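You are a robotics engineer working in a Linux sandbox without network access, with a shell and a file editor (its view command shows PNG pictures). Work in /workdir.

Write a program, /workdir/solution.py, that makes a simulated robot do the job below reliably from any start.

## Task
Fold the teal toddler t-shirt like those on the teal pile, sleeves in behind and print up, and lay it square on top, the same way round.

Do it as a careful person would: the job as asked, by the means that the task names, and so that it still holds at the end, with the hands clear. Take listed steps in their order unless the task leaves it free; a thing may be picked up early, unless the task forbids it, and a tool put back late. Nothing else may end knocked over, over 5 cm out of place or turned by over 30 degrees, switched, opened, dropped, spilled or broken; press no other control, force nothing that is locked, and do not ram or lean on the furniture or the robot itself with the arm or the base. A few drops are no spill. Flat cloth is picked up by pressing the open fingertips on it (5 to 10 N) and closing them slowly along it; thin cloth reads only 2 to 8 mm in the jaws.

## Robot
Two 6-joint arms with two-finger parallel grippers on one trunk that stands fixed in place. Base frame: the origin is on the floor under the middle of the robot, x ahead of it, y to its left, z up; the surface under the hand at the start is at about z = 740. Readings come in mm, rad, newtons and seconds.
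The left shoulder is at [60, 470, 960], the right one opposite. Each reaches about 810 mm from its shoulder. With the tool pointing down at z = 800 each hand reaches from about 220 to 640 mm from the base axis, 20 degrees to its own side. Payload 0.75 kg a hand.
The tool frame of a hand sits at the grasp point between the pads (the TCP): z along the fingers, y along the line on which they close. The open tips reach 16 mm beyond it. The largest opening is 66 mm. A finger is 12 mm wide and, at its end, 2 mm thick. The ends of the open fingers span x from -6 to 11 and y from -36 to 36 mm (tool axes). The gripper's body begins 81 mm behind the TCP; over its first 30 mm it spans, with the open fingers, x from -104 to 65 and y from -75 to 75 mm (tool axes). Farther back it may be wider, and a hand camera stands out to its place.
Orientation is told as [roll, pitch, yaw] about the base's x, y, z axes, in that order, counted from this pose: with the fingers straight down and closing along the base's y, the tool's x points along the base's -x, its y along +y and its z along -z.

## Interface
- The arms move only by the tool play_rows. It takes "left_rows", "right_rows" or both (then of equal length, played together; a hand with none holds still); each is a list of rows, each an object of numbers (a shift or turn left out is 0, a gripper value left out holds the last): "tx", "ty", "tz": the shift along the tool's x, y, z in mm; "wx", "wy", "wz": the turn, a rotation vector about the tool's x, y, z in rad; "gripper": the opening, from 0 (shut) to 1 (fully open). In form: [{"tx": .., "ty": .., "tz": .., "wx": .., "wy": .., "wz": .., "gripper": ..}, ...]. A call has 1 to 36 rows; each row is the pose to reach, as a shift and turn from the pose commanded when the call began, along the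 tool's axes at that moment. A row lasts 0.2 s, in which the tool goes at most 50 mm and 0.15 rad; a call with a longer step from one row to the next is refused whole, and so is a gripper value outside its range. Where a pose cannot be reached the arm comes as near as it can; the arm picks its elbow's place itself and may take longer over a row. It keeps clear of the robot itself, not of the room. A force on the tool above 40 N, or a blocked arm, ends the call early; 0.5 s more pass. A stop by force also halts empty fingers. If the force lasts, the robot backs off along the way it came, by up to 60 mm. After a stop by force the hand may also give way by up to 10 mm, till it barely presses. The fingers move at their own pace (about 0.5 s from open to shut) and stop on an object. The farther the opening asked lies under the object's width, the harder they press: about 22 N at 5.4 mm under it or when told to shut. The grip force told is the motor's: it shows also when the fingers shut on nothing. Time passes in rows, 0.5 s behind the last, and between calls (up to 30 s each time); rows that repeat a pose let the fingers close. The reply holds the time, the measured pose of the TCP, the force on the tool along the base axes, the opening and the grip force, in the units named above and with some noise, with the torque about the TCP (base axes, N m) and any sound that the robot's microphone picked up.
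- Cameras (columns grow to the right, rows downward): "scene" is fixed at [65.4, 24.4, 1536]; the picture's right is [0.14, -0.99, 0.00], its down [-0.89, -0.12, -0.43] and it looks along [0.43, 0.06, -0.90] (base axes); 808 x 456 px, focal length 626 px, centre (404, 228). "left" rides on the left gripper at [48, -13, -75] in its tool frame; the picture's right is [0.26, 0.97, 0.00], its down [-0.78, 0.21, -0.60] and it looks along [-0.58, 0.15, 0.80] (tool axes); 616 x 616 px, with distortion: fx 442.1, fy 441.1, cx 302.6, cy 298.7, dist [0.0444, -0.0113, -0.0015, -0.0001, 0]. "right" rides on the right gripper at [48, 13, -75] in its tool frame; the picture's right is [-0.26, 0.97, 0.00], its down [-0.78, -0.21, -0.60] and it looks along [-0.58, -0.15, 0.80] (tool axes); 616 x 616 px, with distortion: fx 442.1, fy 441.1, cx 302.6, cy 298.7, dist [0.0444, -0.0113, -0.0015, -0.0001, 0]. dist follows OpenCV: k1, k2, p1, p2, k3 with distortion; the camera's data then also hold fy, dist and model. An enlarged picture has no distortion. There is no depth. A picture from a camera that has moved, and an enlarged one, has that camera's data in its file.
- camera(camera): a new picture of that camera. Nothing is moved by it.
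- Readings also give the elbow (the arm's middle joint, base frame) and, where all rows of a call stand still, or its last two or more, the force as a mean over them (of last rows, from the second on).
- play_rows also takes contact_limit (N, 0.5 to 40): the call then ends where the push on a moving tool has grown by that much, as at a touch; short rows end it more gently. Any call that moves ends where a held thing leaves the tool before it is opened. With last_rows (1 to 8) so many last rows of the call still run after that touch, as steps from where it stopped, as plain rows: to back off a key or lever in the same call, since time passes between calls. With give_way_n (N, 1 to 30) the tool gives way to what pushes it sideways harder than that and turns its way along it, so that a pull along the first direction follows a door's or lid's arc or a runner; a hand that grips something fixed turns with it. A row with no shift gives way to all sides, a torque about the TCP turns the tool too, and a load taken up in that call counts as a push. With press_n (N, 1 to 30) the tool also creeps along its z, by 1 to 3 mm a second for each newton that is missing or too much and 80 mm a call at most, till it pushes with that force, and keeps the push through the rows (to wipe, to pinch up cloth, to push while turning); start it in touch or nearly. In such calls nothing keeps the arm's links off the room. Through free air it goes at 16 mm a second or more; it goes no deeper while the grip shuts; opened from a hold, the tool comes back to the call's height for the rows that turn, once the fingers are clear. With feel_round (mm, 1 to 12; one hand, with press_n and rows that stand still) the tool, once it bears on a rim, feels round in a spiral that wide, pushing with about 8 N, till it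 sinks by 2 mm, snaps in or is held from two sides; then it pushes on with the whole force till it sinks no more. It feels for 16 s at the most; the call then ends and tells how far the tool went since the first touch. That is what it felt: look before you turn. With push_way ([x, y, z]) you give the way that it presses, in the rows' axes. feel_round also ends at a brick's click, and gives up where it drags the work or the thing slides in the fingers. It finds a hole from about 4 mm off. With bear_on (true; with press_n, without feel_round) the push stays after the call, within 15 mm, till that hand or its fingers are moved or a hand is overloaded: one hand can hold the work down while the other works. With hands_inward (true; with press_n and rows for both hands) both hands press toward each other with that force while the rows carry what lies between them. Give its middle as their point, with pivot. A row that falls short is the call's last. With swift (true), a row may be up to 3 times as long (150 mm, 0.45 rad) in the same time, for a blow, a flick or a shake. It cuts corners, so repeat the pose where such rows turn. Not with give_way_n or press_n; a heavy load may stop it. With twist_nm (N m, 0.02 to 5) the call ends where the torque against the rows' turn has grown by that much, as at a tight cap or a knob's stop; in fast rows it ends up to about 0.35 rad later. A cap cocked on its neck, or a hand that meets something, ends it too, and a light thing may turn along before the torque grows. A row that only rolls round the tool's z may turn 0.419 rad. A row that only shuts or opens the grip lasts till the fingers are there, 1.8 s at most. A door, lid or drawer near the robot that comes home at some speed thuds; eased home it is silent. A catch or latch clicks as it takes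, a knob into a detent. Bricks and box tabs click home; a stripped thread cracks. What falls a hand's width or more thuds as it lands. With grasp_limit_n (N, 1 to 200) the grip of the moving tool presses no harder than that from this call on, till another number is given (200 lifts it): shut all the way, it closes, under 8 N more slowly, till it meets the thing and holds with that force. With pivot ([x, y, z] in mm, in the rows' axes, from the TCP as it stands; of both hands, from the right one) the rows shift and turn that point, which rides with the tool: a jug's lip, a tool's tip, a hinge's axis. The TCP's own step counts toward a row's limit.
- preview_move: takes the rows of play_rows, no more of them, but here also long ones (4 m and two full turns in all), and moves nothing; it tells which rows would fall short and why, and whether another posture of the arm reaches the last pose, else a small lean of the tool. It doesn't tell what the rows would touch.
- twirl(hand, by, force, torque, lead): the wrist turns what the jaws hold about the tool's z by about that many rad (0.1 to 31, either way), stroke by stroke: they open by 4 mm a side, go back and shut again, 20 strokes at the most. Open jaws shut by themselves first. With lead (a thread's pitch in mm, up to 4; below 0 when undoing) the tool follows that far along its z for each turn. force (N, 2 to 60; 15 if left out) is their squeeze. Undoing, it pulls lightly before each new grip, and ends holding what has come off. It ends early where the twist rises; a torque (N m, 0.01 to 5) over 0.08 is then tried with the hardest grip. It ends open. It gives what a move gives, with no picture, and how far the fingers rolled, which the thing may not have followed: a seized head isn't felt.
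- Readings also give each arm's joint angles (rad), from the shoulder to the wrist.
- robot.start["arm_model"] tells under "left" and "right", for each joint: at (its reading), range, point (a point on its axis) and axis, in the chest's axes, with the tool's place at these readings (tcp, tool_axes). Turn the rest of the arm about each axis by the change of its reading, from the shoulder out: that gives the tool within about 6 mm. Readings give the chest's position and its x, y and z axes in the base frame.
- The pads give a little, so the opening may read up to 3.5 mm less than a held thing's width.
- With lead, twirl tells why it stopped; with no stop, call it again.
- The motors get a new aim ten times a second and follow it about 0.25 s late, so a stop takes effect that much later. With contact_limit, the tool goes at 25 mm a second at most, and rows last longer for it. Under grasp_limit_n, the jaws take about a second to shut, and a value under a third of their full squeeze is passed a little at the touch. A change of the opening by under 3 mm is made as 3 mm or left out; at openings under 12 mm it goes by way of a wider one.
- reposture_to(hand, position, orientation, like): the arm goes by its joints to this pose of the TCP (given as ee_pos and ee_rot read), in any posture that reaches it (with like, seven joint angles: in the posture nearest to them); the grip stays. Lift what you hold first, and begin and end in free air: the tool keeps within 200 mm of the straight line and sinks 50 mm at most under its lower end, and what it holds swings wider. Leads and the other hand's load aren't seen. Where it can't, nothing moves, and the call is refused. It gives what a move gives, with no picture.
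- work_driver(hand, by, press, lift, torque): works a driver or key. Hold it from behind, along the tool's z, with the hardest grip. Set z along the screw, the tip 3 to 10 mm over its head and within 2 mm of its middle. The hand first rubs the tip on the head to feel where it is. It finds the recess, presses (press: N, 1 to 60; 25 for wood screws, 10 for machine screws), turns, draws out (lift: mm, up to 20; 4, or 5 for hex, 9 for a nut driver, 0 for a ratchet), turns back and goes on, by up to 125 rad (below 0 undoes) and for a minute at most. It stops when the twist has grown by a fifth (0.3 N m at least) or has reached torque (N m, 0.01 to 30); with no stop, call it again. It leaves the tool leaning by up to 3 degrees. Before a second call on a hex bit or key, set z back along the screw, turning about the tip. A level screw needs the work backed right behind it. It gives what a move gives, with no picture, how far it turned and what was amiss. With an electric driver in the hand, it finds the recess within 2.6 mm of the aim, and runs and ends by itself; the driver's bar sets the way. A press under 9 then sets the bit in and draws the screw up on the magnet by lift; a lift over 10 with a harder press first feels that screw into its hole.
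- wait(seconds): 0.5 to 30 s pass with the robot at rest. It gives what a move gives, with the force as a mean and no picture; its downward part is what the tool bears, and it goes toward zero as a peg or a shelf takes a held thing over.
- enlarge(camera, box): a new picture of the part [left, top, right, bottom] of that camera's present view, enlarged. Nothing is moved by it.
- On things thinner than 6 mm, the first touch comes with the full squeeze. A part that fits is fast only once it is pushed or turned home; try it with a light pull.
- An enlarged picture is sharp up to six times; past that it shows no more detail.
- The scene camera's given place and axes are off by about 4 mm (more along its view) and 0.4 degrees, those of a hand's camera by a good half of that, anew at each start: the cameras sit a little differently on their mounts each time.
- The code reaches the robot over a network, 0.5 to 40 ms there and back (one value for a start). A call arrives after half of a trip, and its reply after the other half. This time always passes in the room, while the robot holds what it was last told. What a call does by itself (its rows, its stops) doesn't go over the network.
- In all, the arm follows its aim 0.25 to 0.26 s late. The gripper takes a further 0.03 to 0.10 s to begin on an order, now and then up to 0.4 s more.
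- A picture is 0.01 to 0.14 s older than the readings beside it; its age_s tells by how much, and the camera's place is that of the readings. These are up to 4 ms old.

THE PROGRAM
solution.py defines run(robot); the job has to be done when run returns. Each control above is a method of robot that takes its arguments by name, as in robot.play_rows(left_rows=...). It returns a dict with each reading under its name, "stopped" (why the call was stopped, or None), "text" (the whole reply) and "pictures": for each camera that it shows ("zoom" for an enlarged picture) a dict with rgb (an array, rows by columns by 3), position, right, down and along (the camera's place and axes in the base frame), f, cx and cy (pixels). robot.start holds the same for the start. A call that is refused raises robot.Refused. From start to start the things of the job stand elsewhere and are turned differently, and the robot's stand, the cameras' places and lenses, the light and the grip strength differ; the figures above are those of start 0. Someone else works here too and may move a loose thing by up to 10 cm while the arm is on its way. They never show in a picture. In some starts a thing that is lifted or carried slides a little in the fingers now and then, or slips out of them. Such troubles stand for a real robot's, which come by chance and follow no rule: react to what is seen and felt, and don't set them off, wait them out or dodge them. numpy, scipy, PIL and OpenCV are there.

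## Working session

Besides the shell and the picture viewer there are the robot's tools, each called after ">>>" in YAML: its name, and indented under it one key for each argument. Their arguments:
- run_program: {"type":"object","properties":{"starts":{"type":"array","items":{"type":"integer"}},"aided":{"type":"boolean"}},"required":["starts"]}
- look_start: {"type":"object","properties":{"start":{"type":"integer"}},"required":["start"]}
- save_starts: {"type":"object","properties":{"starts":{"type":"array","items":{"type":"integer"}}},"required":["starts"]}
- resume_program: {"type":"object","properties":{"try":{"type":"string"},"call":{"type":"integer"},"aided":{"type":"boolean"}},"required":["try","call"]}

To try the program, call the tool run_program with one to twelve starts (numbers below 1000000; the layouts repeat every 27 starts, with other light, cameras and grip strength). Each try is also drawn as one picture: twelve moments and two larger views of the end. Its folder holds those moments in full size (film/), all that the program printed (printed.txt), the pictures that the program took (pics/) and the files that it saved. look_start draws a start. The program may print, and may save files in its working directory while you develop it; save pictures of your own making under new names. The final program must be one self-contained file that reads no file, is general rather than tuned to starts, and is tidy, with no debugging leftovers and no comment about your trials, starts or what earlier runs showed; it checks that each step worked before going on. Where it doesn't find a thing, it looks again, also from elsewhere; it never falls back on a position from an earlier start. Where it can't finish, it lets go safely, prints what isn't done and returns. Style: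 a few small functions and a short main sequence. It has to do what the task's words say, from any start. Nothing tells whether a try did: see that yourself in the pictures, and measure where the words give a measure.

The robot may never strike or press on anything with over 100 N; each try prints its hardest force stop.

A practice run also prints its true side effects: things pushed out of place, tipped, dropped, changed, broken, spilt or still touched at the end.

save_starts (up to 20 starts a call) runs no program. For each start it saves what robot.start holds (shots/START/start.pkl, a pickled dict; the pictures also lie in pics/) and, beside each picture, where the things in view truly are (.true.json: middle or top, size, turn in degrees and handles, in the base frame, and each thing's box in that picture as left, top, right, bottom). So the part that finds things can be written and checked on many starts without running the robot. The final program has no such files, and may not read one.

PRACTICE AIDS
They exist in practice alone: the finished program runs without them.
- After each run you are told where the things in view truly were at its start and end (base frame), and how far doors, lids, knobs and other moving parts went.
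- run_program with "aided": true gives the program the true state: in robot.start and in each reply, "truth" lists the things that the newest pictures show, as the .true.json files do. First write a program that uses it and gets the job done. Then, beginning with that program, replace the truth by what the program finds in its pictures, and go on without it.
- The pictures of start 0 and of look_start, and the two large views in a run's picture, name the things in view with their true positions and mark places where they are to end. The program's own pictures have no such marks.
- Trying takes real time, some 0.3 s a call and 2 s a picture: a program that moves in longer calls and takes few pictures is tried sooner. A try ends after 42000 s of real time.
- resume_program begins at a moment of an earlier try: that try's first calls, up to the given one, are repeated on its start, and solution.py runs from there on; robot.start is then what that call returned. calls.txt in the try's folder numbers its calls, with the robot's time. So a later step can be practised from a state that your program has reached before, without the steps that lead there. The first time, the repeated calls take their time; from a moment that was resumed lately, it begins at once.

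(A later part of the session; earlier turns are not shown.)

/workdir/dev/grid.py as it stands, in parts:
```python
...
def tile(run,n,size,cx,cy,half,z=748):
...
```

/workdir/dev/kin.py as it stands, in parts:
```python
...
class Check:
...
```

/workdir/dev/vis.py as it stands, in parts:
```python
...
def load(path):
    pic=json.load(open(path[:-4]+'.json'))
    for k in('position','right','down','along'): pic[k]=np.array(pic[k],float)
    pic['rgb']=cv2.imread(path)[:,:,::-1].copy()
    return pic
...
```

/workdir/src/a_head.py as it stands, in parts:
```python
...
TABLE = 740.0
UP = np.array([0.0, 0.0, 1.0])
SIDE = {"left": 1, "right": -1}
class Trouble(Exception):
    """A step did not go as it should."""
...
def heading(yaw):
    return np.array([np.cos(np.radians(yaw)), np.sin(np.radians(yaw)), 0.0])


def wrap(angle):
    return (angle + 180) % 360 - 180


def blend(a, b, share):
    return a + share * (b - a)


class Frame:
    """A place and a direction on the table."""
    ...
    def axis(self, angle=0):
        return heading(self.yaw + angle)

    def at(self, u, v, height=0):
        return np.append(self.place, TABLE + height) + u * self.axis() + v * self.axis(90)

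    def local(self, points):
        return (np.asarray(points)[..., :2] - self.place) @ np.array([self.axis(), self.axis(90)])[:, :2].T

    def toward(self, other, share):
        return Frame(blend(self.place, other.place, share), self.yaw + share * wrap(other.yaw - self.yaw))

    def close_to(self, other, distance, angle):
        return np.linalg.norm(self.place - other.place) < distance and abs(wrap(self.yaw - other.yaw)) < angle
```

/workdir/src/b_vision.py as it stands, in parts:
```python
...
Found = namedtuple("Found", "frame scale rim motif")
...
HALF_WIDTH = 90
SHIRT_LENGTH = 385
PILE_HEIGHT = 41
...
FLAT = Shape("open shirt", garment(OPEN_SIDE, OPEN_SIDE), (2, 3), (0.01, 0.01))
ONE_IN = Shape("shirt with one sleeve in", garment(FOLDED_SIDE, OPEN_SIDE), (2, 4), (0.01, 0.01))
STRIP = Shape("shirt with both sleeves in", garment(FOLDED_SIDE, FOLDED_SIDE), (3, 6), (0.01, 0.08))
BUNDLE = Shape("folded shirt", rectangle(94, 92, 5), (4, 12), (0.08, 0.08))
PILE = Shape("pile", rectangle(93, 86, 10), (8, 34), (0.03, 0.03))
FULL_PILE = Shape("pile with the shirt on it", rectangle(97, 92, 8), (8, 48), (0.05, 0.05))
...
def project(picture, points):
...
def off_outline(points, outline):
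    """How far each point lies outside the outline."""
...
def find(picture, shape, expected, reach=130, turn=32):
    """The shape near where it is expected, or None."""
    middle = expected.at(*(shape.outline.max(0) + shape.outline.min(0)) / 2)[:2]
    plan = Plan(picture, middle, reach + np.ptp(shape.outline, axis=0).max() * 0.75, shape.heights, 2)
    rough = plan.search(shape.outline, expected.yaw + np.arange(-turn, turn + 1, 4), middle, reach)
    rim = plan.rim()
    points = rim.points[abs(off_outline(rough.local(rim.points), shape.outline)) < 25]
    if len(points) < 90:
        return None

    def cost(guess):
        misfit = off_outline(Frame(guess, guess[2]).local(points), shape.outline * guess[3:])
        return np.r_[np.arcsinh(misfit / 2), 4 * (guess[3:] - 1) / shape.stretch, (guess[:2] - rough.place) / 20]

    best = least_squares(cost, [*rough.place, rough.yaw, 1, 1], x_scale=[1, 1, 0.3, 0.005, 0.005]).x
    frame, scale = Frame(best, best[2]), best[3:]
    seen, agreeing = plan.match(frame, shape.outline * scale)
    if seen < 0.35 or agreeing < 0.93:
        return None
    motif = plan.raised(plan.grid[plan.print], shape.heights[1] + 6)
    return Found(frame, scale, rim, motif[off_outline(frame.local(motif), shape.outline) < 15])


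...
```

```bash
cd /workdir; sed -i 's/agreeing < 0.93/agreeing < 0.94/' src/b_vision.py
cat > src/c_arms.py <<'E'
# ---------------------------------------------------------------- moving

Way = namedtuple("Way", "tip axes opening step", defaults=(None, None, None, 45))

SHOULDER = {hand: np.array([60.0, 470.0 * side, 960.0]) for hand, side in SIDE.items()}
STRAIGHT_DOWN = np.diag([-1.0, 1.0, -1.0])
TCP_TO_TIP, WRIST_TO_TIP = 16, 216
FULL_OPENING = 66
MOST_ROWS, MOST_TURN = 36, 0.14


def lean(axes, toward, angle):
    """Lean the hand's body toward a level direction."""
    hinge = np.cross(UP, toward)
    return Rotation.from_rotvec(hinge / np.linalg.norm(hinge) * np.radians(angle)).as_matrix() @ axes


def downward(yaw, forward=0):
    """Fingers down and camera facing along yaw, with the body leaning that way."""
    return lean(Rotation.from_euler("z", yaw, degrees=True).as_matrix() @ STRAIGHT_DOWN, heading(yaw), forward)


def within_reach(hand, tip, axes):
    """The same axes, leaning toward the shoulder as far as the arm needs to get there."""
    for angle in np.arange(0, 40, 0.5):
        leaning = lean(axes, SHOULDER[hand] - tip, angle)
        wrist = tip - WRIST_TO_TIP * leaning[:, 2] - SHOULDER[hand]
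        if np.hypot(np.hypot(*wrist[:2]) - 302, wrist[2] - 46) < 294 or np.hypot(*wrist[:2]) < 302:
            break
    return leaning


def between(a, b, share):
    turn = Rotation.from_matrix(a.axes.T @ b.axes).as_rotvec()
    return Way(blend(a.tip, b.tip, share), a.axes @ Rotation.from_rotvec(share * turn).as_matrix(),
               blend(a.opening, b.opening, share))


def row_count(a, b):
    turn = Rotation.from_matrix(a.axes.T @ b.axes).magnitude()
    return int(np.ceil(max(np.linalg.norm(b.tip - a.tip) / b.step, turn / MOST_TURN, 1)))


def row(start, way):
    shift = (way.tip - start.tip - TCP_TO_TIP * (way.axes - start.axes)[:, 2]) @ start.axes
    turn = Rotation.from_matrix(start.axes.T @ way.axes).as_rotvec()
    numbers = [*shift, *turn, np.clip(way.opening / FULL_OPENING, 0, 1)]
    return dict(zip(["tx", "ty", "tz", "wx", "wy", "wz", "gripper"], map(float, numbers)))


class Arms:
    """Both arms, each steered by the middle of its fingertips."""

    def __init__(self, robot):
        self.robot, self.reading = robot, robot.start
        self.aim = {hand: self.felt(hand) for hand in SIDE}

    def felt(self, hand):
        axes = Rotation.from_euler("xyz", self.reading[hand + "_ee_rot"]).as_matrix() @ STRAIGHT_DOWN
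        return Way(self.reading[hand + "_ee_pos"] + TCP_TO_TIP * axes[:, 2], axes, self.reading[hand + "_finger_gap"])

    def lag(self, hand):
        return self.aim[hand].tip - self.felt(hand).tip

    def picture(self, camera):
        picture = self.robot.camera(camera=camera)["pictures"][camera]
        return {name: np.asarray(value) for name, value in picture.items()}

    def move(self, paths):
        """Take the hands through their waypoints in step. What a waypoint leaves out stays as it was."""
        here, plan = {hand: self.aim[hand] for hand in paths}, []
        for ways in zip(*paths.values()):
            there = {}
            for hand, way in zip(paths, ways):
                way = Way(*(old if new is None else new for old, new in zip(here[hand], way)))
                there[hand] = way._replace(axes=within_reach(hand, way.tip, way.axes))
            count = max(row_count(here[hand], there[hand]) for hand in paths)
            plan += [{hand: between(here[hand], there[hand], (k + 1) / count) for hand in paths} for k in range(count)]
            here = there
        for first in range(0, len(plan), MOST_ROWS):
            self.play(plan[first:first + MOST_ROWS])

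    def play(self, plan):
        self.reading = self.robot.play_rows(**{hand + "_rows": [row(self.aim[hand], ways[hand]) for ways in plan]
                                               for hand in plan[0]})
        self.aim.update(plan[-1])
        if self.reading["stopped"] or "out of reach" in self.reading["text"]:
            self.aim.update({hand: self.felt(hand)._replace(opening=way.opening) for hand, way in plan[-1].items()})
            raise Trouble(self.reading["stopped"] or "a place is out of reach")

    def park(self, hands=SIDE):
        self.move({hand: [Way(np.array([340, 400 * SIDE[hand], 950]), downward(70 * SIDE[hand], 10), 40)]
                   for hand in hands})

    def let_go(self):
        """Set down whatever hangs from the hands, open them and take them out of the way."""
        low = {hand: np.append(aim.tip[:2], min(aim.tip[2], TABLE + PILE_HEIGHT + 20)) if aim.opening < 1 else aim.tip
               for hand, aim in self.aim.items()}
        self.move({hand: [Way(tip, step=20), Way(opening=30), Way(), Way(np.append(tip[:2], max(tip[2], TABLE + 150)))]
                   for hand, tip in low.items()})
        self.park()


def both(path):
    return {hand: path(side) for hand, side in SIDE.items()}


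def attempt(arms, step, *arguments):
    """Every step begins by looking, so one that goes wrong can be begun again."""
    for tries_left in (2, 1, 0):
        try:
            return step(arms, *arguments)
        except Trouble:
            if not tries_left:
                raise
            arms.let_go()


# ---------------------------------------------------------------- looking

def middle_of(shape, frame):
    return frame.at(*(shape.outline.max(0) + shape.outline.min(0)) / 2)


def look_down(arms, shape, expected, height, reach=130, turn=32):
    """Look for the shape with the camera of the hand on its side."""
    spot = Frame(middle_of(shape, expected), (expected.yaw + 90) % 180 - 90)
    hand = "left" if spot.place[1] > 0 else "right"
    arms.move({hand: [Way(spot.at(-30, 0, height), downward(spot.yaw, 25), FULL_OPENING), Way()]})
    return find(arms.picture(hand), shape, expected, reach, turn)


def see(arms, shape, expected, reach=130, turn=32):
    """Find the shape from above, else with the hands out of the way, else with a hand's camera."""
    found = find(arms.picture("scene"), shape, expected, reach, turn)
    if found is None:
        arms.park()
        found = find(arms.picture("scene"), shape, expected, reach, turn)
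    if found is None:
        found = look_down(arms, shape, expected, 300, reach, turn)
        arms.park()
    if found is None:
        raise Trouble(f"the {shape.name} is not to be seen")
    return found


def spot_pile(arms, shape, expected=None):
    """The pile's frame, seen closely by the right hand."""
    found = expected and look_down(arms, shape, expected, 150)
    for place in (430, -400), (430, -540), (430, -260), (330, -400), (520, -400):
        if found:
            break
        found = look_down(arms, shape, Frame(place, 0), 290, 200, 48)
        found = found and look_down(arms, shape, found.frame, 150)
    if not found:
        raise Trouble(f"the {shape.name} is not to be seen")
    return found.frame


def check_unmoved(arms, shape, frame):
    found = find(arms.picture("scene"), shape, frame)
    if found and not found.frame.close_to(frame, 20, 8):
        raise Trouble(f"the {shape.name} has been moved")


def edge_shift(arms, hand, edge, outward, heights):
    """The shift that takes a hovering hand to the edge as its own camera sees it."""
    offset = edge_offset(Plan(arms.picture(hand), edge, 70, heights, 1).rim(), edge, outward, 25)
    if offset is None:
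        raise Trouble("the cloth's edge is not where it was")
    return offset * outward


E
cat > src/d_steps.py <<'E'
# ---------------------------------------------------------------- handling cloth

Hold = namedtuple("Hold", "edge outward axes")

BITE, OVERHANG = 26, 8
SCOOP_LEAN = 24
SCOOP = [(-18, 56), (10, 36), (28, 0)]
SCOOP_PRESS = 2


def check_held(arms, hands, least):
    if min(arms.felt(hand).opening for hand in hands) < least:
        raise Trouble("the cloth is not in the fingers")


def pinch(arms, shape, frame, holds):
    """Press the open fingers down astride an edge and draw the outer one in. Returns how far off the edges were."""
    opening = BITE + OVERHANG
    middle = {hand: hold.edge + hold.outward * (OVERHANG - BITE) / 2 for hand, hold in holds.items()}
    arms.move({hand: [Way(middle[hand] + 60 * UP, hold.axes, opening), Way(middle[hand] + 16 * UP, step=25)]
               for hand, hold in holds.items()})
    check_unmoved(arms, shape, frame)
    shift = {hand: edge_shift(arms, hand, hold.edge, hold.outward, shape.heights) for hand, hold in holds.items()}
    down = {hand: middle[hand] + shift[hand] + arms.lag(hand) * (1, 1, 0) - 12 * UP for hand in holds}
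    arms.move({hand: [Way(down[hand] + 24 * UP), Way(down[hand], step=10), Way()] for hand in holds})
    arms.move({hand: [Way(down[hand] - hold.outward * opening / 2, opening=0, step=4.5), Way()]
               for hand, hold in holds.items()})
    check_held(arms, holds, 0.5)
    return shift


def scoop(arms, frame, holds):
    """Get the outer fingers under all the layers of an edge and close them. Returns how far off the edges were."""
    def way(hand, stage, height, step):
        (depth, opening), hold = SCOOP[stage], holds[hand]
        axes = lean(hold.axes, hold.outward, SCOOP_LEAN)
        to_middle = -axes[:, 1] * np.sign(axes[:, 1] @ hold.outward) * opening / 2
        return Way(hold.edge + shift[hand] - depth * hold.outward + height * UP + to_middle, axes, opening, step)

    shift = {hand: np.zeros(3) for hand in holds}
    arms.move({hand: [way(hand, 0, 80, 45), way(hand, 0, 18, 25)] for hand in holds})
    check_unmoved(arms, BUNDLE, frame)
    shift = {hand: edge_shift(arms, hand, hold.edge, hold.outward, (6, 12)) for hand, hold in holds.items()}
    arms.move({hand: [way(hand, 0, 14, 25), way(hand, 0, -10, 10), Way()] for hand in holds})
    level = {hand: -10 - arms.lag(hand)[2] - SCOOP_PRESS for hand in holds}
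    arms.move({hand: [way(hand, 0, level[hand], 10), way(hand, 1, level[hand], 6)] for hand in holds})
    arms.move({hand: [way(hand, 2, level[hand], 1), Way(), Way()] for hand in holds})
    check_held(arms, holds, 0.5)
    return shift


def slide(arms, start, goal, spots):
    """Press the cloth at one spot for each hand (u, v, the hand's yaw) and take it along the table."""
    def way(hand, share, height, step=45):
        (u, v, yaw), frame = spots[hand], start.toward(goal, share)
        return Way(frame.at(u, v, height), downward(frame.yaw + yaw, 19), 50, step)

    travel = max(np.linalg.norm(way(hand, 1, 0).tip - way(hand, 0, 0).tip) for hand in spots)
    shares = np.linspace(0, 1, int(travel / 15 + abs(wrap(goal.yaw - start.yaw)) / 15) + 2)[1:]
    arms.move({hand: [way(hand, 0, 90), way(hand, 0, 25, 30), way(hand, 0, -10, 12)] for hand in spots})
    arms.move({hand: [way(hand, share, -10) for share in shares] + [way(hand, 1, 20, 15), way(hand, 1, 90)]
               for hand in spots})
    arms.park()


# ---------------------------------------------------------------- moving the pile

def push_pile(arms, start, goal, back=0):
    """Push the pile along with the right hand's open fingers, which lean back from it by the given angle."""
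    u, v = start.toward(goal, 0.5).local(goal.place)
    bearing = np.degrees(np.arctan2(v, u))
    side = 90 * round(bearing / 90)
    depth = 84 if side % 180 else 93
    across = -np.clip(depth * np.tan(np.radians(bearing - side)), -45, 45)

    def way(share, gap, height, step):
        pile = start.toward(goal, share)
        facing = Frame(pile.place, pile.yaw + side)
        axes = lean(downward(facing.yaw if side % 180 else pile.yaw), facing.axis(180), back)
        return Way(facing.at(-depth - 6 - gap, across, height), axes, FULL_OPENING, step)

    shares = np.linspace(0, 1, int(np.linalg.norm(goal.place - start.place) / 40) + 2)
    arms.move({"right": [way(0, 30, 140, 45), way(0, 30, 40, 30), way(0, 30, 10, 15)]})
    if arms.lag("right")[2] < -18:
        raise Trouble("the fingers have come down on the pile")
    arms.move({"right": [way(0, 0, 10, 10)] + [way(share, 0, 10, 20) for share in shares[1:]]
               + [way(1, 25, 15, 15), way(1, 35, 150, 40)]})


class Pile:
    """The pile, and the place that it came from once it has been moved."""

    def __init__(self):
        self.frame, self.home, self.shape = None, None, PILE

    def spot(self, arms):
        self.frame = spot_pile(arms, self.shape, self.frame)

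    def push(self, arms, goal):
        self.home = self.home or self.frame
        start, self.frame = self.frame, goal
        push_pile(arms, start, goal, 0 if self.shape is PILE else 22)

    def make_room(self, arms, outline):
        """Push the pile aside if it lies in the way of this outline."""
        self.spot(arms)
        sides = np.vstack([np.linspace(a, b, 12) for a, b in zip(outline, np.roll(outline, 1, 0))])
        room = off_outline(self.frame.local(sides), PILE.outline).min()
        if room < 25:
            self.push(arms, Frame(self.frame.at(0, room - 50), self.frame.yaw))

    def fetch(self, arms):
        """Bring the pile to where both hands reach it."""
        self.spot(arms)
        for _ in range(3):
            place = np.array([np.clip(self.frame.place[0], 330, 385), -160])
            dx, dy = place - self.frame.place
            self.push(arms, Frame(place, np.clip(-np.degrees(np.arctan2(dx, dy)), -15, 15)))
            arms.park()
            self.frame = see(arms, PILE, self.frame).frame
            if self.frame.close_to(Frame(place, 0), 35, 25):
                return
        raise Trouble("the pile has not come within reach")

    def put_back(self, arms):
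        for _ in range(4):
            self.push(arms, self.home)
            self.spot(arms)
            if self.frame.close_to(self.home, 25, 15):
                return
        raise Trouble("the pile is not back in its place")


# ---------------------------------------------------------------- the steps

SLEEVE_LANDING = 273
LAND_PAST_HEM = 16
GRIP_INSET = 38
LAY_DRAG = 8


def bring_into_reach(arms, shirt, pile):
    """Slide the open shirt sideways if one hand could not bring its sleeve to the middle."""
    for _ in range(3):
        shirt = see(arms, FLAT, shirt, 200, 40).frame
        x, y, _ = shirt.at(SLEEVE_LANDING, 0)
        if np.hypot(x - 60, abs(y) + 470) < 692:
            return shirt
        side, most = -np.sign(y), max(np.sqrt(672 ** 2 - (x - 60) ** 2) - 470, 0)
        goal = Frame(shirt.place + (0, side * (abs(y) - most)), shirt.yaw)
        if side < 0:
            pile.make_room(arms, np.array([goal.at(u, v)[:2] for u, v in FLAT.outline]))
        lead, other = ("left", "right")[::int(side)]
        slide(arms, shirt, goal, {lead: (255, side * 165, side * 75), other: (70, side * 85, -side * 75)})
        shirt = goal
    raise Trouble("the shirt has not come within reach")


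def fold_sleeve(arms, shirt, hand, before, after):
    """Take the sleeve by its cuff and lay it, and that side of the shirt with it, on the back."""
    side, shirt = SIDE[hand], see(arms, before, shirt).frame
    outward = shirt.axis(side * 122)
    cuff = Hold(shirt.at(255, side * 212), outward, lean(downward(shirt.yaw + side * 32), outward, 3))
    shift = pinch(arms, before, shirt, {hand: cuff})[hand]
    start, end = cuff.edge - BITE * outward + shift, shirt.at(SLEEVE_LANDING, 0) + shift
    arc = [(0, 12), (0.12, 26), (0.3, 38), (0.5, 42), (0.7, 38), (0.88, 23), (1, 12)]
    arms.move({hand: [Way(blend(start, end, share) + height * UP, downward(shirt.yaw + side * (32 - 64 * share)), 0, 25)
                      for share, height in arc]})
    check_held(arms, [hand], 0.3)
    clear = end - 35 * side * shirt.axis(90 - side * 32) + 15 * UP
    arms.move({hand: [Way(opening=22), Way(clear, step=15), Way(clear + 60 * UP)]})
    arms.park([hand])
    return see(arms, after, shirt).frame


def draw_near(arms, strip):
    """Slide the folded strip to where both hands reach its shoulders."""
    for _ in range(4):
        strip = see(arms, STRIP, strip).frame
        (x, y, _), yaw = strip.at(SHIRT_LENGTH, 0), strip.yaw
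        if x < 598 and abs(y) < 12 and abs(yaw) < 8:
            return strip
        yaw = np.clip(yaw, -4, 4)
        goal = Frame(np.array([588, 0, 0]) - SHIRT_LENGTH * heading(yaw), yaw)
        far = 1 if y > 0 else -1
        slide(arms, strip, goal, both(lambda side: (280 if side == far else 90, side * 45, side * 60)))
        strip = goal
    raise Trouble("the shirt has not come within reach")


def fold_in_half(arms, strip):
    """Lift the shoulders and lay them on the hem, which turns the print up."""
    found = see(arms, STRIP, strip)
    strip, slope = found.frame, 22.6
    v = HALF_WIDTH * found.scale[1] - 8
    u = 388 - (v - 62) * np.tan(np.radians(slope))
    holds = both(lambda side: Hold(strip.at(u, side * v), strip.axis(side * slope),
                                   lean(downward(strip.yaw + side * (90 + slope), 26), strip.axis(side * slope), 6)))
    shift = pinch(arms, STRIP, strip, holds)
    strip_for_hands = Frame(strip.place + np.mean(list(shift.values()), 0)[:2], strip.yaw)

    def way(side, u, height, swing, opening=0, step=20, wider=0):
        return Way(strip_for_hands.at(u, side * (v - 8 + wider), height),
                   downward(strip.yaw + side * (90 + slope * swing), 22 + 4 * swing), opening, step)

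    top = u - 34
    arms.move(both(lambda side: [way(side, u - 24, 12, 1), way(side, top, 70, 0.7, step=25), way(side, top, 210, 0)]))
    check_held(arms, SIDE, 0.3)
    hem = top - 247
    rim = Plan(arms.picture("scene"), strip.at(hem, 0), 120, STRIP.heights, 2).rim()
    hem += edge_offset(rim, strip.at(hem, 0), strip.axis(180), 70, 50) or 0
    end = hem + LAND_PAST_HEM
    arc = [(0.1, 175), (0.3, 150), (0.6, 112), (0.85, 62), (1, 22)]
    arms.move(both(lambda side: [way(side, blend(top, end, share), height, -share) for share, height in arc]))
    arms.move(both(lambda side: [Way(opening=22), way(side, end - 30, 20, -1, 22, 15, 12),
                                 way(side, end - 30, 80, -1, 22, 45, 12)]))
    arms.park()
    return see_bundle(arms, Frame(strip.at(hem + 94, 0), strip.yaw + 180)).frame


def see_bundle(arms, expected):
    """The folded shirt, with u pointing away from its print and so to its collar."""
    found = see(arms, BUNDLE, expected, turn=44)
    if len(found.motif) < 300:
        raise Trouble("the print does not show")
    dx, dy = found.frame.place - found.motif.mean(0)
    quarters = round(wrap(np.degrees(np.arctan2(dy, dx)) - found.frame.yaw) / 90)
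    return found._replace(frame=Frame(found.frame.place, wrap(found.frame.yaw + 90 * quarters)),
                          scale=found.scale[::-1] if quarters % 2 else found.scale)


def turn_round(arms, bundle):
    """Turn the folded shirt on the table, a quarter at a time, till its collar points away from the robot."""
    for _ in range(5):
        bundle = see_bundle(arms, bundle).frame
        if bundle.close_to(Frame((358, 130), 0), 45, 12):
            return bundle
        left_to_turn = (bundle.yaw + 100) % 360 - 100
        goal = Frame((385, 30), left_to_turn - 90) if left_to_turn > 110 else Frame((358, 130), 0)
        angle = 90 + wrap(bundle.yaw - goal.yaw) / 2 - bundle.yaw
        u, v, _ = 64 * heading(angle)
        slide(arms, bundle, goal, {"left": (u, v, angle - 28), "right": (-u, -v, angle - 152)})
        bundle = goal
    raise Trouble("the shirt has not turned round")


def lay_on_pile(arms, bundle, pile):
    """Take the folded shirt by its sides near the collar, carry it hanging and lay it down from the fold onward."""
    target, found = see(arms, PILE, pile.frame).frame, see_bundle(arms, bundle)
    bundle, (length, width) = found.frame, BUNDLE.outline.max(0) * found.scale
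    u, v = length - GRIP_INSET, width - SCOOP[-1][0] + 4
    shift = scoop(arms, bundle, both(lambda side: Hold(bundle.at(u, side * width), bundle.axis(side * 90),
                                                       downward(bundle.yaw))))
    offset, hanging = np.mean(list(shift.values()), 0), length + u

    def way(side, frame, u, height, step, opening=0, wider=0):
        axes = lean(downward(frame.yaw), frame.axis(side * 90), SCOOP_LEAN)
        return Way(frame.at(u, side * (v + wider), height) + offset, axes, opening, step)

    clear, first = hanging + PILE_HEIGHT + 40, u - hanging - LAY_DRAG
    lift = [(0, 15), (0.1, 0.45 * hanging), (0.3, 0.8 * hanging), (0.45, clear)]
    arms.move(both(lambda side: [way(side, bundle, u - share * hanging, height, 20) for share, height in lift]))
    check_held(arms, SIDE, 0.3)
    arms.move(both(lambda side: [way(side, target, first, clear, 15), Way(), Way()]))
    arc = [(0, 0.92), (0.2, 0.8), (0.5, 0.56), (0.8, 0.27), (0.93, 0.1), (1, 0)]
    arms.move(both(lambda side: [way(side, target, blend(first, u, share), PILE_HEIGHT + 12 + rise * hanging, 15)
                                 for share, rise in arc]))
    pile.frame, pile.shape = target, FULL_PILE
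    arms.move(both(lambda side: [Way(opening=24), way(side, target, u, PILE_HEIGHT + 14, 12, 24, 30),
                                 way(side, target, u, PILE_HEIGHT + 90, 30, 24, 40)]))
    arms.park()
    see(arms, FULL_PILE, target)


def fold_and_stack(arms, pile):
    arms.park()
    shirt = attempt(arms, bring_into_reach, Frame((235, 50), 0), pile)
    shirt = attempt(arms, fold_sleeve, shirt, "left", FLAT, ONE_IN)
    shirt = attempt(arms, fold_sleeve, shirt, "right", ONE_IN, STRIP)
    shirt = attempt(arms, draw_near, shirt)
    bundle = attempt(arms, fold_in_half, shirt)
    bundle = attempt(arms, turn_round, bundle)
    attempt(arms, pile.fetch)
    attempt(arms, lay_on_pile, bundle, pile)


def run(robot):
    arms, pile = Arms(robot), Pile()
    try:
        fold_and_stack(arms, pile)
    except Trouble as trouble:
        print("The shirt is not folded and on the pile:", trouble)
        arms.let_go()
    try:
        if pile.home:
            attempt(arms, pile.put_back)
    except Trouble as trouble:
        print("The pile is not back in its place:", trouble)
    arms.let_go()
E
cat > dev/hook.py <<'E'


# ======== dev hook
import os as _os, sys as _sys, pickle as _pickle, traceback as _tb
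def _log(*a):
    with open('log.txt','a') as f: print(*a,file=f)
def _where():
    f=_sys._getframe(2); n=[]
    while f:
        c=f.f_code.co_name
        if c not in('attempt','run','_run','move','play','picture','fold_and_stack','<module>') and f.f_globals is globals() and c[0] not in '<_': n.append(c)
        f=f.f_back
    return '.'.join(n[::-1])
class _Proxy:
    def __init__(s,r): s.r=r; s.start=r.start; s.Refused=r.Refused; s.n=0; s.last=r.start; s.arms=None
    def keep(s,r,cam,name):
        pic=r['pictures'][cam]; cv2.imwrite(name+'.png',pic['rgb'][:,:,::-1])
        _pickle.dump({**{k:v for k,v in {**s.last,**r}.items() if k!='pictures'},'cam':'scene' if cam=='zoom' else cam,'pic':{k:v for k,v in pic.items() if k!='rgb'}},open(name+'.pkl','wb'))
    def camera(s,camera):
        r=s.r.camera(camera=camera); s.n+=1; w=_where(); s.keep(r,camera,'%03d_%s_%s'%(s.n,camera[0],w)); s.truth=r.get('truth',[])
        if camera=='scene': s.scene={k:np.asarray(v) for k,v in r['pictures']['scene'].items()}
        _log(f'#{s.n} pic {camera} {w}',*[f"{t['name'][:6]}:{t['centre']},{t.get('yaw')}" +(f" c={t['own_corners'][:2]} n={t['neck']}" if 'neck' in t else '') for t in s.truth if camera=='scene' or 'spot' in w])
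        return r
    def zoom(s,name,c,half=150,z=770):
        P=np.array([[c[0]+i*half,c[1]+j*half,z] for i in(-1,1) for j in(-1,1)]); uv=np.stack(project(s.scene,P),-1)
        lo=np.maximum(uv.min(0),0); hi=np.minimum(uv.max(0),[808,456])
        r=s.r.enlarge(camera='scene',box=[int(lo[0]),int(lo[1]),int(hi[0]),int(hi[1])]); s.n+=1; s.keep(r,'zoom',name)
    def play_rows(s,**kw):
        r=s.last=s.r.play_rows(**kw); s.n+=1; s.hands=[k[:-5] for k in kw if k.endswith('_rows')]; return r
    def __getattr__(s,k):
        def f(**kw):
            s.n+=1; r=getattr(s.r,k)(**kw); _log(f'#{s.n} {k}',r['stopped'],r['text'][:200] if k!='wait' else ''); return r
        return f
_play=Arms.play
def _logged_play(s,plan,*a,**k):
    try: _play(s,plan,*a,**k)
    finally:
        l=s.reading; w=_where()
        if not w.endswith('park') or l['stopped']:
            _log(f"#{s.robot.n} t={l['clock']:.1f} {w}",*[f"{h[0].upper()} {np.round(p.tip).astype(int)} e={np.round(s.felt(h).tip-p.tip).astype(int)} F={np.round(l[h+'_contact_force']).astype(int)} g={l[h+'_finger_gap']}/{l[h+'_gripper_force']:.0f}" for h,p in plan[-1].items()],l['stopped'] or '',' | '.join(x for x in l['text'].split('\n') if 'short' in x or 'sound' in x.lower())[:200])
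Arms.play=_logged_play
_find=find; _match=Plan.match; _q=[None]
def _logged_match(s,*a):
    r=_match(s,*a); _q[0]=np.round(r,2); return r
Plan.match=_logged_match
def find(picture,shape,expected,*a):
    _q[0]=None; f=_find(picture,shape,expected,*a)
    _log('   find',shape.name,_q[0],'exp',expected.place.round(),round(expected.yaw),'->',f and f'{f.frame.place.round()} {f.frame.yaw:.1f} size {(np.ptp(shape.outline,axis=0)*f.scale).round()}'+(f' motif {len(f.motif)} {f.frame.local(f.motif).mean(0).round()}' if len(f.motif)>50 else ''))
    return f
_edge=edge_offset
def edge_offset(*a,**k):
    r=_edge(*a,**k); _log('   edge',r if r is None else round(r,1)); return r
_init=Trouble.__init__
def _trouble(s,*a): _init(s,*a); _log('TROUBLE',_where(),*a)
Trouble.__init__=_trouble
def _after(name,where):
    f=globals()[name]
    def _g(arms,*a):
        r=f(arms,*a); arms.robot.zoom(name,where(r,*a)); return r
    globals()[name]=_g
_after('fold_in_half',lambda r,*a:r.place); _after('turn_round',lambda r,*a:r.place); _after('lay_on_pile',lambda r,b,p:p.frame.place)
_run=run
def run(robot):
    n=int(_os.getcwd().split('start')[-1]); globals().update(VARIANT(n)); _log('variant',VARIANT(n))
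    try: _run(_Proxy(robot))
    except Exception: _log(_tb.format_exc()[-900:])
E
cat > dev/build.sh <<'E'
#!/bin/bash
# build.sh [variant file]: with an argument, a dev build
cd /workdir
cat src/a_head.py src/b_vision.py src/c_arms.py src/d_steps.py > dev/clean.py
if [ -n "$1" ]; then cat dev/clean.py dev/hook.py $1 > solution.py; else cp dev/clean.py solution.py; fi
python3 -m py_compile solution.py && wc -l dev/clean.py
E
chmod +x dev/build.sh
cat > dev/dry2.py <<'E'
import sys; sys.path.insert(0,'/workdir/dev')
from kin import Check
exec(open('/workdir/dev/clean.py').read())
import pickle
L={0:(236,116,-8,377,-301,-14),1:(228,58,2,320,-409,-4),2:(249,50,-2,424,-363,11),3:(230,-40,-4,339,-520,29),4:(237,18,3,357,-430,-2),5:(234,72,-6,454,-430,9),6:(210,6,-9,439,-407,28),7:(260,71,18,421,-275,32),8:(218,102,-11,368,-359,4),9:(248,148,-22,463,-377,20),10:(252,-24,20,440,-383,16),11:(232,106,3,446,-387,-6),12:(214,-91,11,394,-474,-3),13:(255,14,0,333,-415,15),
 20:(260,-90,-22,470,-520,-30),21:(260,150,22,320,-260,-30),22:(262,-60,22,470,-500,32)}
def where():
    f=sys._getframe(2); n=[]
    while f:
        c=f.f_code.co_name
        if c not in('attempt','run','move','play','fold_and_stack') and c[0]!='<': n.append(c)
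        f=f.f_back
    return '.'.join(n[::-1])
class R:
    Refused=KeyError
    def __init__(s,k): s.start=pickle.load(open(f'/workdir/shots/{k%14}/start.pkl','rb'))
def play(s,plan):
    w=where(); S.t+=.5+.2*len(plan); S.n+=1
    for ways in plan:
        for h,q in ways.items():
            r=row(s.aim[h],q); assert np.linalg.norm([r['tx'],r['ty'],r['tz']])<50 and np.linalg.norm([r['wx'],r['wy'],r['wz']])<.15
        s.aim.update(ways); S.c.row({h:(a.tip,a.axes) for h,a in s.aim.items()},f'{S.n}{w}')
Arms.play=play; Arms.picture=lambda s,c:None; Arms.lag=lambda s,h:np.array([0,0,-10. if s.aim[h].tip[2]<748 else 0])
check_held=lambda *a:None; edge_shift=lambda *a:np.zeros(3); edge_offset=lambda *a:0
class Plan:
    def __init__(s,*a): pass
    def rim(s): pass
def find(p,shape,e,*a):
    if shape in(PILE,FULL_PILE) if 0 else shape.name.startswith('pile'):
        if not S.p: e=Frame(S.l[3:5],S.l[5]); S.p=1
    elif not S.s: e=Frame(S.l[:2],S.l[2]); S.s=1
    return Found(e,np.ones(2),None,np.tile(e.at(-40,0)[:2],(999,1)))
class S: pass
for k,l in L.items():
    S.l=l; S.t=S.n=S.p=S.s=0; S.c=Check(); run(R(k))
    print(k,round(S.t),{k:v for k,v in S.c.worst.items() if v[0]<(18 if 'table' in k else 14 if 'q5min' in k else 3 if 'q2' in k else 4.7)})
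E
dev/build.sh; python3 dev/dry2.py
```

```text
685 dev/clean.py
0 142 {'left q2': (2.9, '20draw_near.slide'), 'right q2': (2.7, '33turn_round.slide')}
1 145 {'right q2': (2.6, '23fold_in_half.pinch'), 'right roll': (3.6, '33turn_round.slide')}
2 135 {'left q2': (2.6, '18fold_in_half.pinch'), 'right q2': (2.7, '27turn_round.slide')}
3 138 {'left q2': (2.9, '18fold_in_half.pinch'), 'right q2': (2.7, '28turn_round.slide'), 'right plate': (4.4, '45put_back.push.push_pile')}
4 134 {'right q2': (2.7, '27turn_round.slide'), 'right roll': (2.9, '28turn_round.slide')}
5 135 {'left q2': (2.9, '15draw_near.slide'), 'right q2': (2.7, '28turn_round.slide')}
6 136 {'left q2': (2.9, '18fold_in_half.pinch'), 'right q2': (2.7, '28turn_round.slide')}
7 155 {'left q2': (2.8, '7bring_into_reach.slide'), 'right q2': (2.4, '6bring_into_reach.slide'), 'right roll': (2.1, '35turn_round.slide'), 'right table': (-1.4, '6bring_into_reach.slide')}
8 133 {'left q2': (2.9, '15draw_near.slide'), 'right q2': (2.7, '28turn_round.slide')}
9 136 {'left q2': (2.7, '15draw_near.slide'), 'right q2': (2.7, '28turn_round.slide')}
10 146 {'left q2': (2.8, '5bring_into_reach.slide'), 'right q2': (2.9, '5bring_into_reach.slide'), 'right roll': (2.1, '33turn_round.slide')}
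11 146 {'right q2': (2.7, '32turn_round.slide'), 'right roll': (2.9, '33turn_round.slide')}
12 136 {'right q2': (2.8, '15draw_near.slide'), 'right roll': (2.1, '28turn_round.slide')}
13 135 {'left q2': (2.7, '14draw_near.slide'), 'right q2': (2.7, '24turn_round.slide')}
20 148 {'left q2': (0.2, '2bring_into_reach.slide'), 'left table': (-24.4, '2bring_into_reach.slide'), 'right q2': (2.7, '31turn_round.slide'), 'hands': (1.2, '2bring_into_reach.slide')}
21 153 {'left q2': (2.8, '7bring_into_reach.slide'), 'right q2': (-8.9, '7bring_into_reach.slide'), 'right roll': (2.1, '35turn_round.slide'), 'right plate': (-5.0, '38fetch.push.push_pile'), 'right table': (-26.7, '7bring_into_reach.slide'), 'hands': (1.1, '7bring_into_reach.slide'), 'right reach': (-99.0, '6bring_into_reach.slide')}
22 138 {'right q2': (2.9, '18fold_in_half.pinch'), 'right roll': (2.1, '28turn_round.slide')}
```

```bash
cd /workdir; python3 - <<'E'
s=open('src/d_steps.py').read()
s=s.replace("{lead: (255, side * 165, side * 75), other: (70, side * 85, -side * 75)}","{lead: (215, side * 125, side * 80), other: (45, side * 70, -side * 80)}")
s=s.replace("angle = 90 + wrap(","angle = 93 + wrap(")
open('src/d_steps.py','w').write(s)
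s=open('dev/dry2.py').read()
s=s.replace("18 if 'table' in k else","18 if 'table' in k or 'plate' in k else").replace("3 if 'q2'","2 if 'q2'")
open('dev/dry2.py','w').write(s)
E
dev/build.sh; python3 dev/dry2.py
```

```text
685 dev/clean.py
0 142 {'left plate': (10.3, '5bring_into_reach.slide')}
1 145 {'left plate': (17.0, '5bring_into_reach.slide')}
2 135 {}
3 138 {'right plate': (4.4, '45put_back.push.push_pile')}
4 134 {}
5 135 {}
6 136 {}
7 155 {'right table': (12.9, '6bring_into_reach.slide'), 'hands': (-0.6, '6bring_into_reach.slide')}
8 133 {}
9 136 {}
10 146 {}
11 146 {}
12 136 {}
13 135 {}
20 148 {'left table': (-13.1, '2bring_into_reach.slide'), 'hands': (-17.6, '2bring_into_reach.slide')}
21 153 {'right q2': (-7.3, '6bring_into_reach.slide'), 'right roll': (4.1, '51put_back.push.push_pile'), 'right plate': (-5.0, '38fetch.push.push_pile'), 'right table': (-39.1, '6bring_into_reach.slide'), 'hands': (-26.5, '7bring_into_reach.slide')}
22 138 {}
```

```bash
cd /workdir; python3 - <<'E'
s=open('src/d_steps.py').read()
s=s.replace('''        lead, other = ("left", "right")[::int(side)]
        slide(arms, shirt, goal, {lead: (215, side * 125, side * 80), other: (45, side * 70, -side * 80)})
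''','''        slide(arms, shirt, goal, {"left" if side > 0 else "right": (205, side * 130, side * 75)})
''')
open('src/d_steps.py','w').write(s)
s=open('dev/dry2.py').read()
s=s.replace(" 20:(260,-90,-22,470,-520,-30),21:(260,150,22,320,-260,-30),22:(262,-60,22,470,-500,32)}"," 20:(260,5,-22,470,-520,-20),21:(260,75,22,340,-270,-20),22:(262,-140,22,470,-500,32),23:(255,220,-22,400,-290,0)}")
open('dev/dry2.py','w').write(s)
E
dev/build.sh; python3 dev/dry2.py | grep -v '{}'
cat > dev/v1.py <<'E'
def VARIANT(n):
    k=n%27
    return dict(LAND_PAST_HEM=[16,8,0][k%3],SCOOP_LEAN=[24,20][k//3%2])
E
dev/build.sh dev/v1.py
```

```text
684 dev/clean.py
3 138 {'right plate': (4.4, '45put_back.push.push_pile')}
21 152 {'right plate': (4.1, '38fetch.push.push_pile'), 'right table': (6.2, '6bring_into_reach.slide')}
684 dev/clean.py
```

>>> run_program:
  starts: [27,28,29,30,31,32,33,34,35,36,37,38]
  aided: true

```text
start 27: the program ran to its end; ended at 171 s after 91 calls; force stops 0; side effects: none; picture: runs/025_start27/film.png
truly, at the start (base frame, mm): teal toddler t-shirt middle [439.0, 89.0, 742.0], its own corners (two of the hem, then the upper outer ends) [[215.0, -33.0, 742.0], [256.0, 265.0, 743.0], [570.0, 303.0, 743.0], [508.0, -153.0, 743.0]], the middle of its top edge [617.0, 64.0, 742.0], 100% lying open; folded teal t-shirt middle [377.0, -301.0, 770.0], turned -104.0 degrees; folded teal t-shirt middle [381.0, -298.0, 750.0], turned -107.0 degrees
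truly, at the end (base frame, mm): teal toddler t-shirt middle [375.0, -294.0, 788.0], its own corners (two of the hem, then the upper outer ends) [[459.0, -239.0, 771.0], [458.0, -416.0, 790.0], [341.0, -320.0, 786.0], [384.0, -233.0, 788.0]], the middle of its top edge [472.0, -288.0, 789.0], 32% lying open; folded teal t-shirt middle [381.0, -324.0, 770.0], turned -102.0 degrees; folded teal t-shirt middle [389.0, -325.0, 750.0], turned -104.0 degrees

start 28: the program ran to its end; ended at 220 s after 118 calls; force stops 0; side effects: none; picture: runs/025_start28/film.png
truly, at the start (base frame, mm): teal toddler t-shirt middle [433.0, 64.0, 742.0], its own corners (two of the hem, then the upper outer ends) [[233.0, -93.0, 742.0], [223.0, 208.0, 743.0], [526.0, 298.0, 743.0], [542.0, -162.0, 743.0]], the middle of its top edge [613.0, 70.0, 742.0], 100% lying open; folded teal t-shirt middle [320.0, -409.0, 770.0], turned -94.0 degrees; folded teal t-shirt middle [325.0, -404.0, 750.0], turned -96.0 degrees
truly, at the end (base frame, mm): teal toddler t-shirt middle [313.0, -401.0, 790.0], its own corners (two of the hem, then the upper outer ends) [[386.0, -359.0, 786.0], [374.0, -523.0, 778.0], [317.0, -420.0, 785.0], [284.0, -315.0, 764.0]], the middle of its top edge [428.0, -401.0, 782.0], 36% lying open; folded teal t-shirt middle [331.0, -405.0, 750.0], turned -98.0 degrees
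The pile is not back in its place: a place is out of reach

start 29: the program ran to its end; ended at 184 s after 100 calls; force stops 0; side effects: none; picture: runs/025_start29/film.png
truly, at the start (base frame, mm): teal toddler t-shirt middle [454.0, 43.0, 742.0], its own corners (two of the hem, then the upper outer ends) [[244.0, -101.0, 742.0], [254.0, 200.0, 743.0], [562.0, 270.0, 743.0], [548.0, -190.0, 743.0]], the middle of its top edge [634.0, 37.0, 742.0], 100% lying open
truly, at the end (base frame, mm): teal toddler t-shirt middle [417.0, -367.0, 793.0], its own corners (two of the hem, then the upper outer ends) [[500.0, -295.0, 787.0], [521.0, -426.0, 785.0], [415.0, -387.0, 786.0], [380.0, -331.0, 790.0]], the middle of its top edge [511.0, -348.0, 788.0], 30% lying open; folded teal t-shirt middle [429.0, -372.0, 770.0], turned -84.0 degrees; folded teal t-shirt middle [433.0, -362.0, 750.0], turned -84.0 degrees

start 30: the program ran to its end; ended at 195 s after 102 calls; force stops 0; side effects: none; picture: runs/025_start30/film.png
truly, at the start (base frame, mm): teal toddler t-shirt middle [435.0, -54.0, 742.0], its own corners (two of the hem, then the upper outer ends) [[220.0, -191.0, 742.0], [241.0, 110.0, 742.0], [551.0, 168.0, 743.0], [520.0, -291.0, 743.0]], the middle of its top edge [614.0, -67.0, 742.0], 100% lying open; folded teal t-shirt middle [339.0, -520.0, 770.0], turned -61.0 degrees; folded teal t-shirt middle [339.0, -513.0, 750.0], turned -63.0 degrees
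truly, at the end (base frame, mm): teal toddler t-shirt middle [336.0, -561.0, 791.0], its own corners (two of the hem, then the upper outer ends) [[342.0, -558.0, 782.0], [447.0, -576.0, 782.0], [347.0, -580.0, 782.0], [288.0, -460.0, 741.0]], the middle of its top edge [430.0, -504.0, 782.0], 34% lying open; folded teal t-shirt middle [354.0, -536.0, 770.0], turned -61.0 degrees; folded teal t-shirt middle [355.0, -540.0, 750.0], turned -60.0 degrees
The pile is not back in its place: a place is out of reach

start 31: the program ran to its end; ended at 207 s after 109 calls; force stops 0; side effects: none; picture: runs/025_start31/film.png
truly, at the start (base frame, mm): teal toddler t-shirt middle [442.0, 28.0, 742.0], its own corners (two of the hem, then the upper outer ends) [[244.0, -132.0, 742.0], [230.0, 169.0, 743.0], [532.0, 263.0, 743.0], [554.0, -197.0, 743.0]], the middle of its top edge [622.0, 37.0, 742.0], 100% lying open; folded teal t-shirt middle [357.0, -430.0, 770.0], turned -92.0 degrees; folded teal t-shirt middle [363.0, -425.0, 750.0], turned -95.0 degrees
truly, at the end (base frame, mm): teal toddler t-shirt middle [357.0, -428.0, 792.0], its own corners (two of the hem, then the upper outer ends) [[451.0, -349.0, 794.0], [436.0, -507.0, 787.0], [361.0, -423.0, 786.0], [349.0, -361.0, 792.0]], the middle of its top edge [457.0, -447.0, 784.0], 32% lying open; folded teal t-shirt middle [366.0, -422.0, 770.0], turned -94.0 degrees; folded teal t-shirt middle [370.0, -424.0, 750.0], turned -95.0 degrees
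The pile is not back in its place: a place is out of reach

start 32: the program ran to its end; ended at 166 s after 91 calls; force stops 0; side effects: none; picture: runs/025_start32/film.png
truly, at the start (base frame, mm): teal toddler t-shirt middle [438.0, 49.0, 742.0], its own corners (two of the hem, then the upper outer ends) [[217.0, -77.0, 742.0], [251.0, 222.0, 742.0], [564.0, 267.0, 743.0], [512.0, -191.0, 743.0]], the middle of its top edge [617.0, 29.0, 742.0], 100% lying open
truly, at the end (base frame, mm): teal toddler t-shirt middle [446.0, -397.0, 787.0], its own corners (two of the hem, then the upper outer ends) [[516.0, -308.0, 742.0], [513.0, -492.0, 793.0], [457.0, -390.0, 786.0], [452.0, -367.0, 785.0]], the middle of its top edge [550.0, -360.0, 775.0], 34% lying open; folded teal t-shirt middle [454.0, -420.0, 770.0], turned -82.0 degrees; folded teal t-shirt middle [460.0, -413.0, 750.0], turned -86.0 degrees

start 33: the program ran to its end; ended at 276 s after 176 calls; force stops 0; side effects: none; picture: runs/025_start33/film.png
truly, at the start (base frame, mm): teal toddler t-shirt middle [413.0, -26.0, 742.0], its own corners (two of the hem, then the upper outer ends) [[187.0, -142.0, 742.0], [234.0, 155.0, 742.0], [549.0, 186.0, 743.0], [477.0, -269.0, 743.0]], the middle of its top edge [591.0, -54.0, 742.0], 100% lying open; folded teal t-shirt middle [439.0, -407.0, 770.0], turned -62.0 degrees; folded teal t-shirt middle [440.0, -399.0, 750.0], turned -64.0 degrees
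truly, at the end (base frame, mm): teal toddler t-shirt middle [446.0, -406.0, 793.0], its own corners (two of the hem, then the upper outer ends) [[486.0, -298.0, 797.0], [555.0, -413.0, 787.0], [454.0, -444.0, 786.0], [378.0, -344.0, 785.0]], the middle of its top edge [520.0, -339.0, 789.0], 32% lying open; folded teal t-shirt middle [458.0, -391.0, 770.0], turned -59.0 degrees; folded teal t-shirt middle [458.0, -387.0, 750.0], turned -65.0 degrees
The shirt is not folded and on the pile: the pile is not to be seen
The pile is not back in its place: the pile with the shirt on it is not to be seen

start 34: the program ran to its end; ended at 133 s after 74 calls; force stops 0; side effects: none; picture: runs/025_start34/film.png
truly, at the start (base frame, mm): teal toddler t-shirt middle [454.0, 135.0, 742.0], its own corners (two of the hem, then the upper outer ends) [[307.0, -72.0, 742.0], [213.0, 214.0, 743.0], [479.0, 385.0, 743.0], [622.0, -53.0, 743.0]], the middle of its top edge [626.0, 191.0, 742.0], 100% lying open; folded teal t-shirt middle [421.0, -275.0, 770.0], turned -58.0 degrees; folded teal t-shirt middle [422.0, -269.0, 750.0], turned -61.0 degrees
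truly, at the end (base frame, mm): teal toddler t-shirt middle [416.0, -15.0, 747.0], its own corners (two of the hem, then the upper outer ends) [[229.0, -98.0, 747.0], [214.0, 34.0, 747.0], [515.0, -33.0, 758.0], [503.0, 49.0, 756.0]], the middle of its top edge [586.0, 1.0, 742.0], 53% lying open; folded teal t-shirt middle [423.0, -278.0, 770.0], turned -56.0 degrees; folded teal t-shirt middle [425.0, -287.0, 750.0], turned -59.0 degrees
The shirt is not folded and on the pile: the cloth's edge is not where it was

start 35: the program ran to its end; ended at 196 s after 124 calls; force stops 0; side effects: none; picture: runs/025_start35/film.png
truly, at the start (base frame, mm): teal toddler t-shirt middle [420.0, 64.0, 742.0], its own corners (two of the hem, then the upper outer ends) [[191.0, -46.0, 742.0], [246.0, 250.0, 742.0], [561.0, 272.0, 743.0], [477.0, -181.0, 743.0]], the middle of its top edge [597.0, 31.0, 742.0], 100% lying open; folded teal t-shirt middle [368.0, -359.0, 770.0], turned -86.0 degrees; folded teal t-shirt middle [374.0, -353.0, 750.0], turned -89.0 degrees
truly, at the end (base frame, mm): teal toddler t-shirt middle [351.0, 139.0, 751.0], its own corners (two of the hem, then the upper outer ends) [[440.0, 205.0, 753.0], [454.0, 57.0, 756.0], [313.0, 81.0, 745.0], [301.0, 241.0, 746.0]], the middle of its top edge [455.0, 142.0, 744.0], 34% lying open; folded teal t-shirt middle [367.0, -373.0, 770.0], turned -89.0 degrees; folded teal t-shirt middle [374.0, -365.0, 750.0], turned -89.0 degrees
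The shirt is not folded and on the pile: the cloth's edge is not where it was

start 36: the program ran to its end; ended at 277 s after 161 calls; force stops 0; side effects: none; picture: runs/025_start36/film.png
truly, at the start (base frame, mm): teal toddler t-shirt middle [438.0, 72.0, 742.0], its own corners (two of the hem, then the upper outer ends) [[192.0, 8.0, 742.0], [303.0, 288.0, 742.0], [617.0, 249.0, 743.0], [448.0, -179.0, 743.0]], the middle of its top edge [606.0, 6.0, 742.0], 100% lying open; folded teal t-shirt middle [463.0, -377.0, 770.0], turned -70.0 degrees; folded teal t-shirt middle [466.0, -366.0, 750.0], turned -73.0 degrees
truly, at the end (base frame, mm): teal toddler t-shirt middle [436.0, -380.0, 785.0], its own corners (two of the hem, then the upper outer ends) [[490.0, -258.0, 755.0], [401.0, -319.0, 769.0], [443.0, -490.0, 741.0], [428.0, -330.0, 803.0]], the middle of its top edge [546.0, -398.0, 782.0], 38% lying open; folded teal t-shirt middle [467.0, -391.0, 770.0], turned -74.0 degrees; folded teal t-shirt middle [462.0, -380.0, 750.0], turned -77.0 degrees
The shirt is not folded and on the pile: the pile is not to be seen
The pile is not back in its place: the pile with the shirt on it is not to be seen

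start 37: the program ran to its end; ended at 90 s after 58 calls; force stops 0; side effects: none; picture: runs/025_start37/film.png
truly, at the start (base frame, mm): teal toddler t-shirt middle [444.0, 47.0, 742.0], its own corners (two of the hem, then the upper outer ends) [[303.0, -165.0, 742.0], [201.0, 118.0, 742.0], [461.0, 298.0, 743.0], [618.0, -135.0, 743.0]], the middle of its top edge [614.0, 108.0, 742.0], 100% lying open; folded teal t-shirt middle [440.0, -383.0, 770.0], turned -74.0 degrees; folded teal t-shirt middle [443.0, -372.0, 750.0], turned -76.0 degrees
truly, at the end (base frame, mm): teal toddler t-shirt middle [408.0, -12.0, 746.0], its own corners (two of the hem, then the upper outer ends) [[223.0, -99.0, 747.0], [199.0, 50.0, 756.0], [483.0, -12.0, 756.0], [496.0, 48.0, 758.0]], the middle of its top edge [584.0, -2.0, 742.0], 58% lying open; folded teal t-shirt middle [440.0, -383.0, 770.0], turned -74.0 degrees; folded teal t-shirt middle [443.0, -372.0, 750.0], turned -76.0 degrees
The shirt is not folded and on the pile: the cloth's edge is not where it was

start 38: the program ran to its end; ended at 174 s after 87 calls; force stops 0; side effects: none; picture: runs/025_start38/film.png
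truly, at the start (base frame, mm): teal toddler t-shirt middle [437.0, 115.0, 742.0], its own corners (two of the hem, then the upper outer ends) [[239.0, -45.0, 742.0], [225.0, 256.0, 742.0], [527.0, 350.0, 743.0], [549.0, -110.0, 743.0]], the middle of its top edge [617.0, 124.0, 742.0], 100% lying open
truly, at the end (base frame, mm): teal toddler t-shirt middle [445.0, -380.0, 791.0], its own corners (two of the hem, then the upper outer ends) [[546.0, -307.0, 771.0], [518.0, -466.0, 786.0], [447.0, -382.0, 786.0], [454.0, -310.0, 797.0]], the middle of its top edge [544.0, -377.0, 782.0], 31% lying open; folded teal t-shirt middle [446.0, -395.0, 770.0], turned -97.0 degrees; folded teal t-shirt middle [455.0, -384.0, 750.0], turned -98.0 degrees
```

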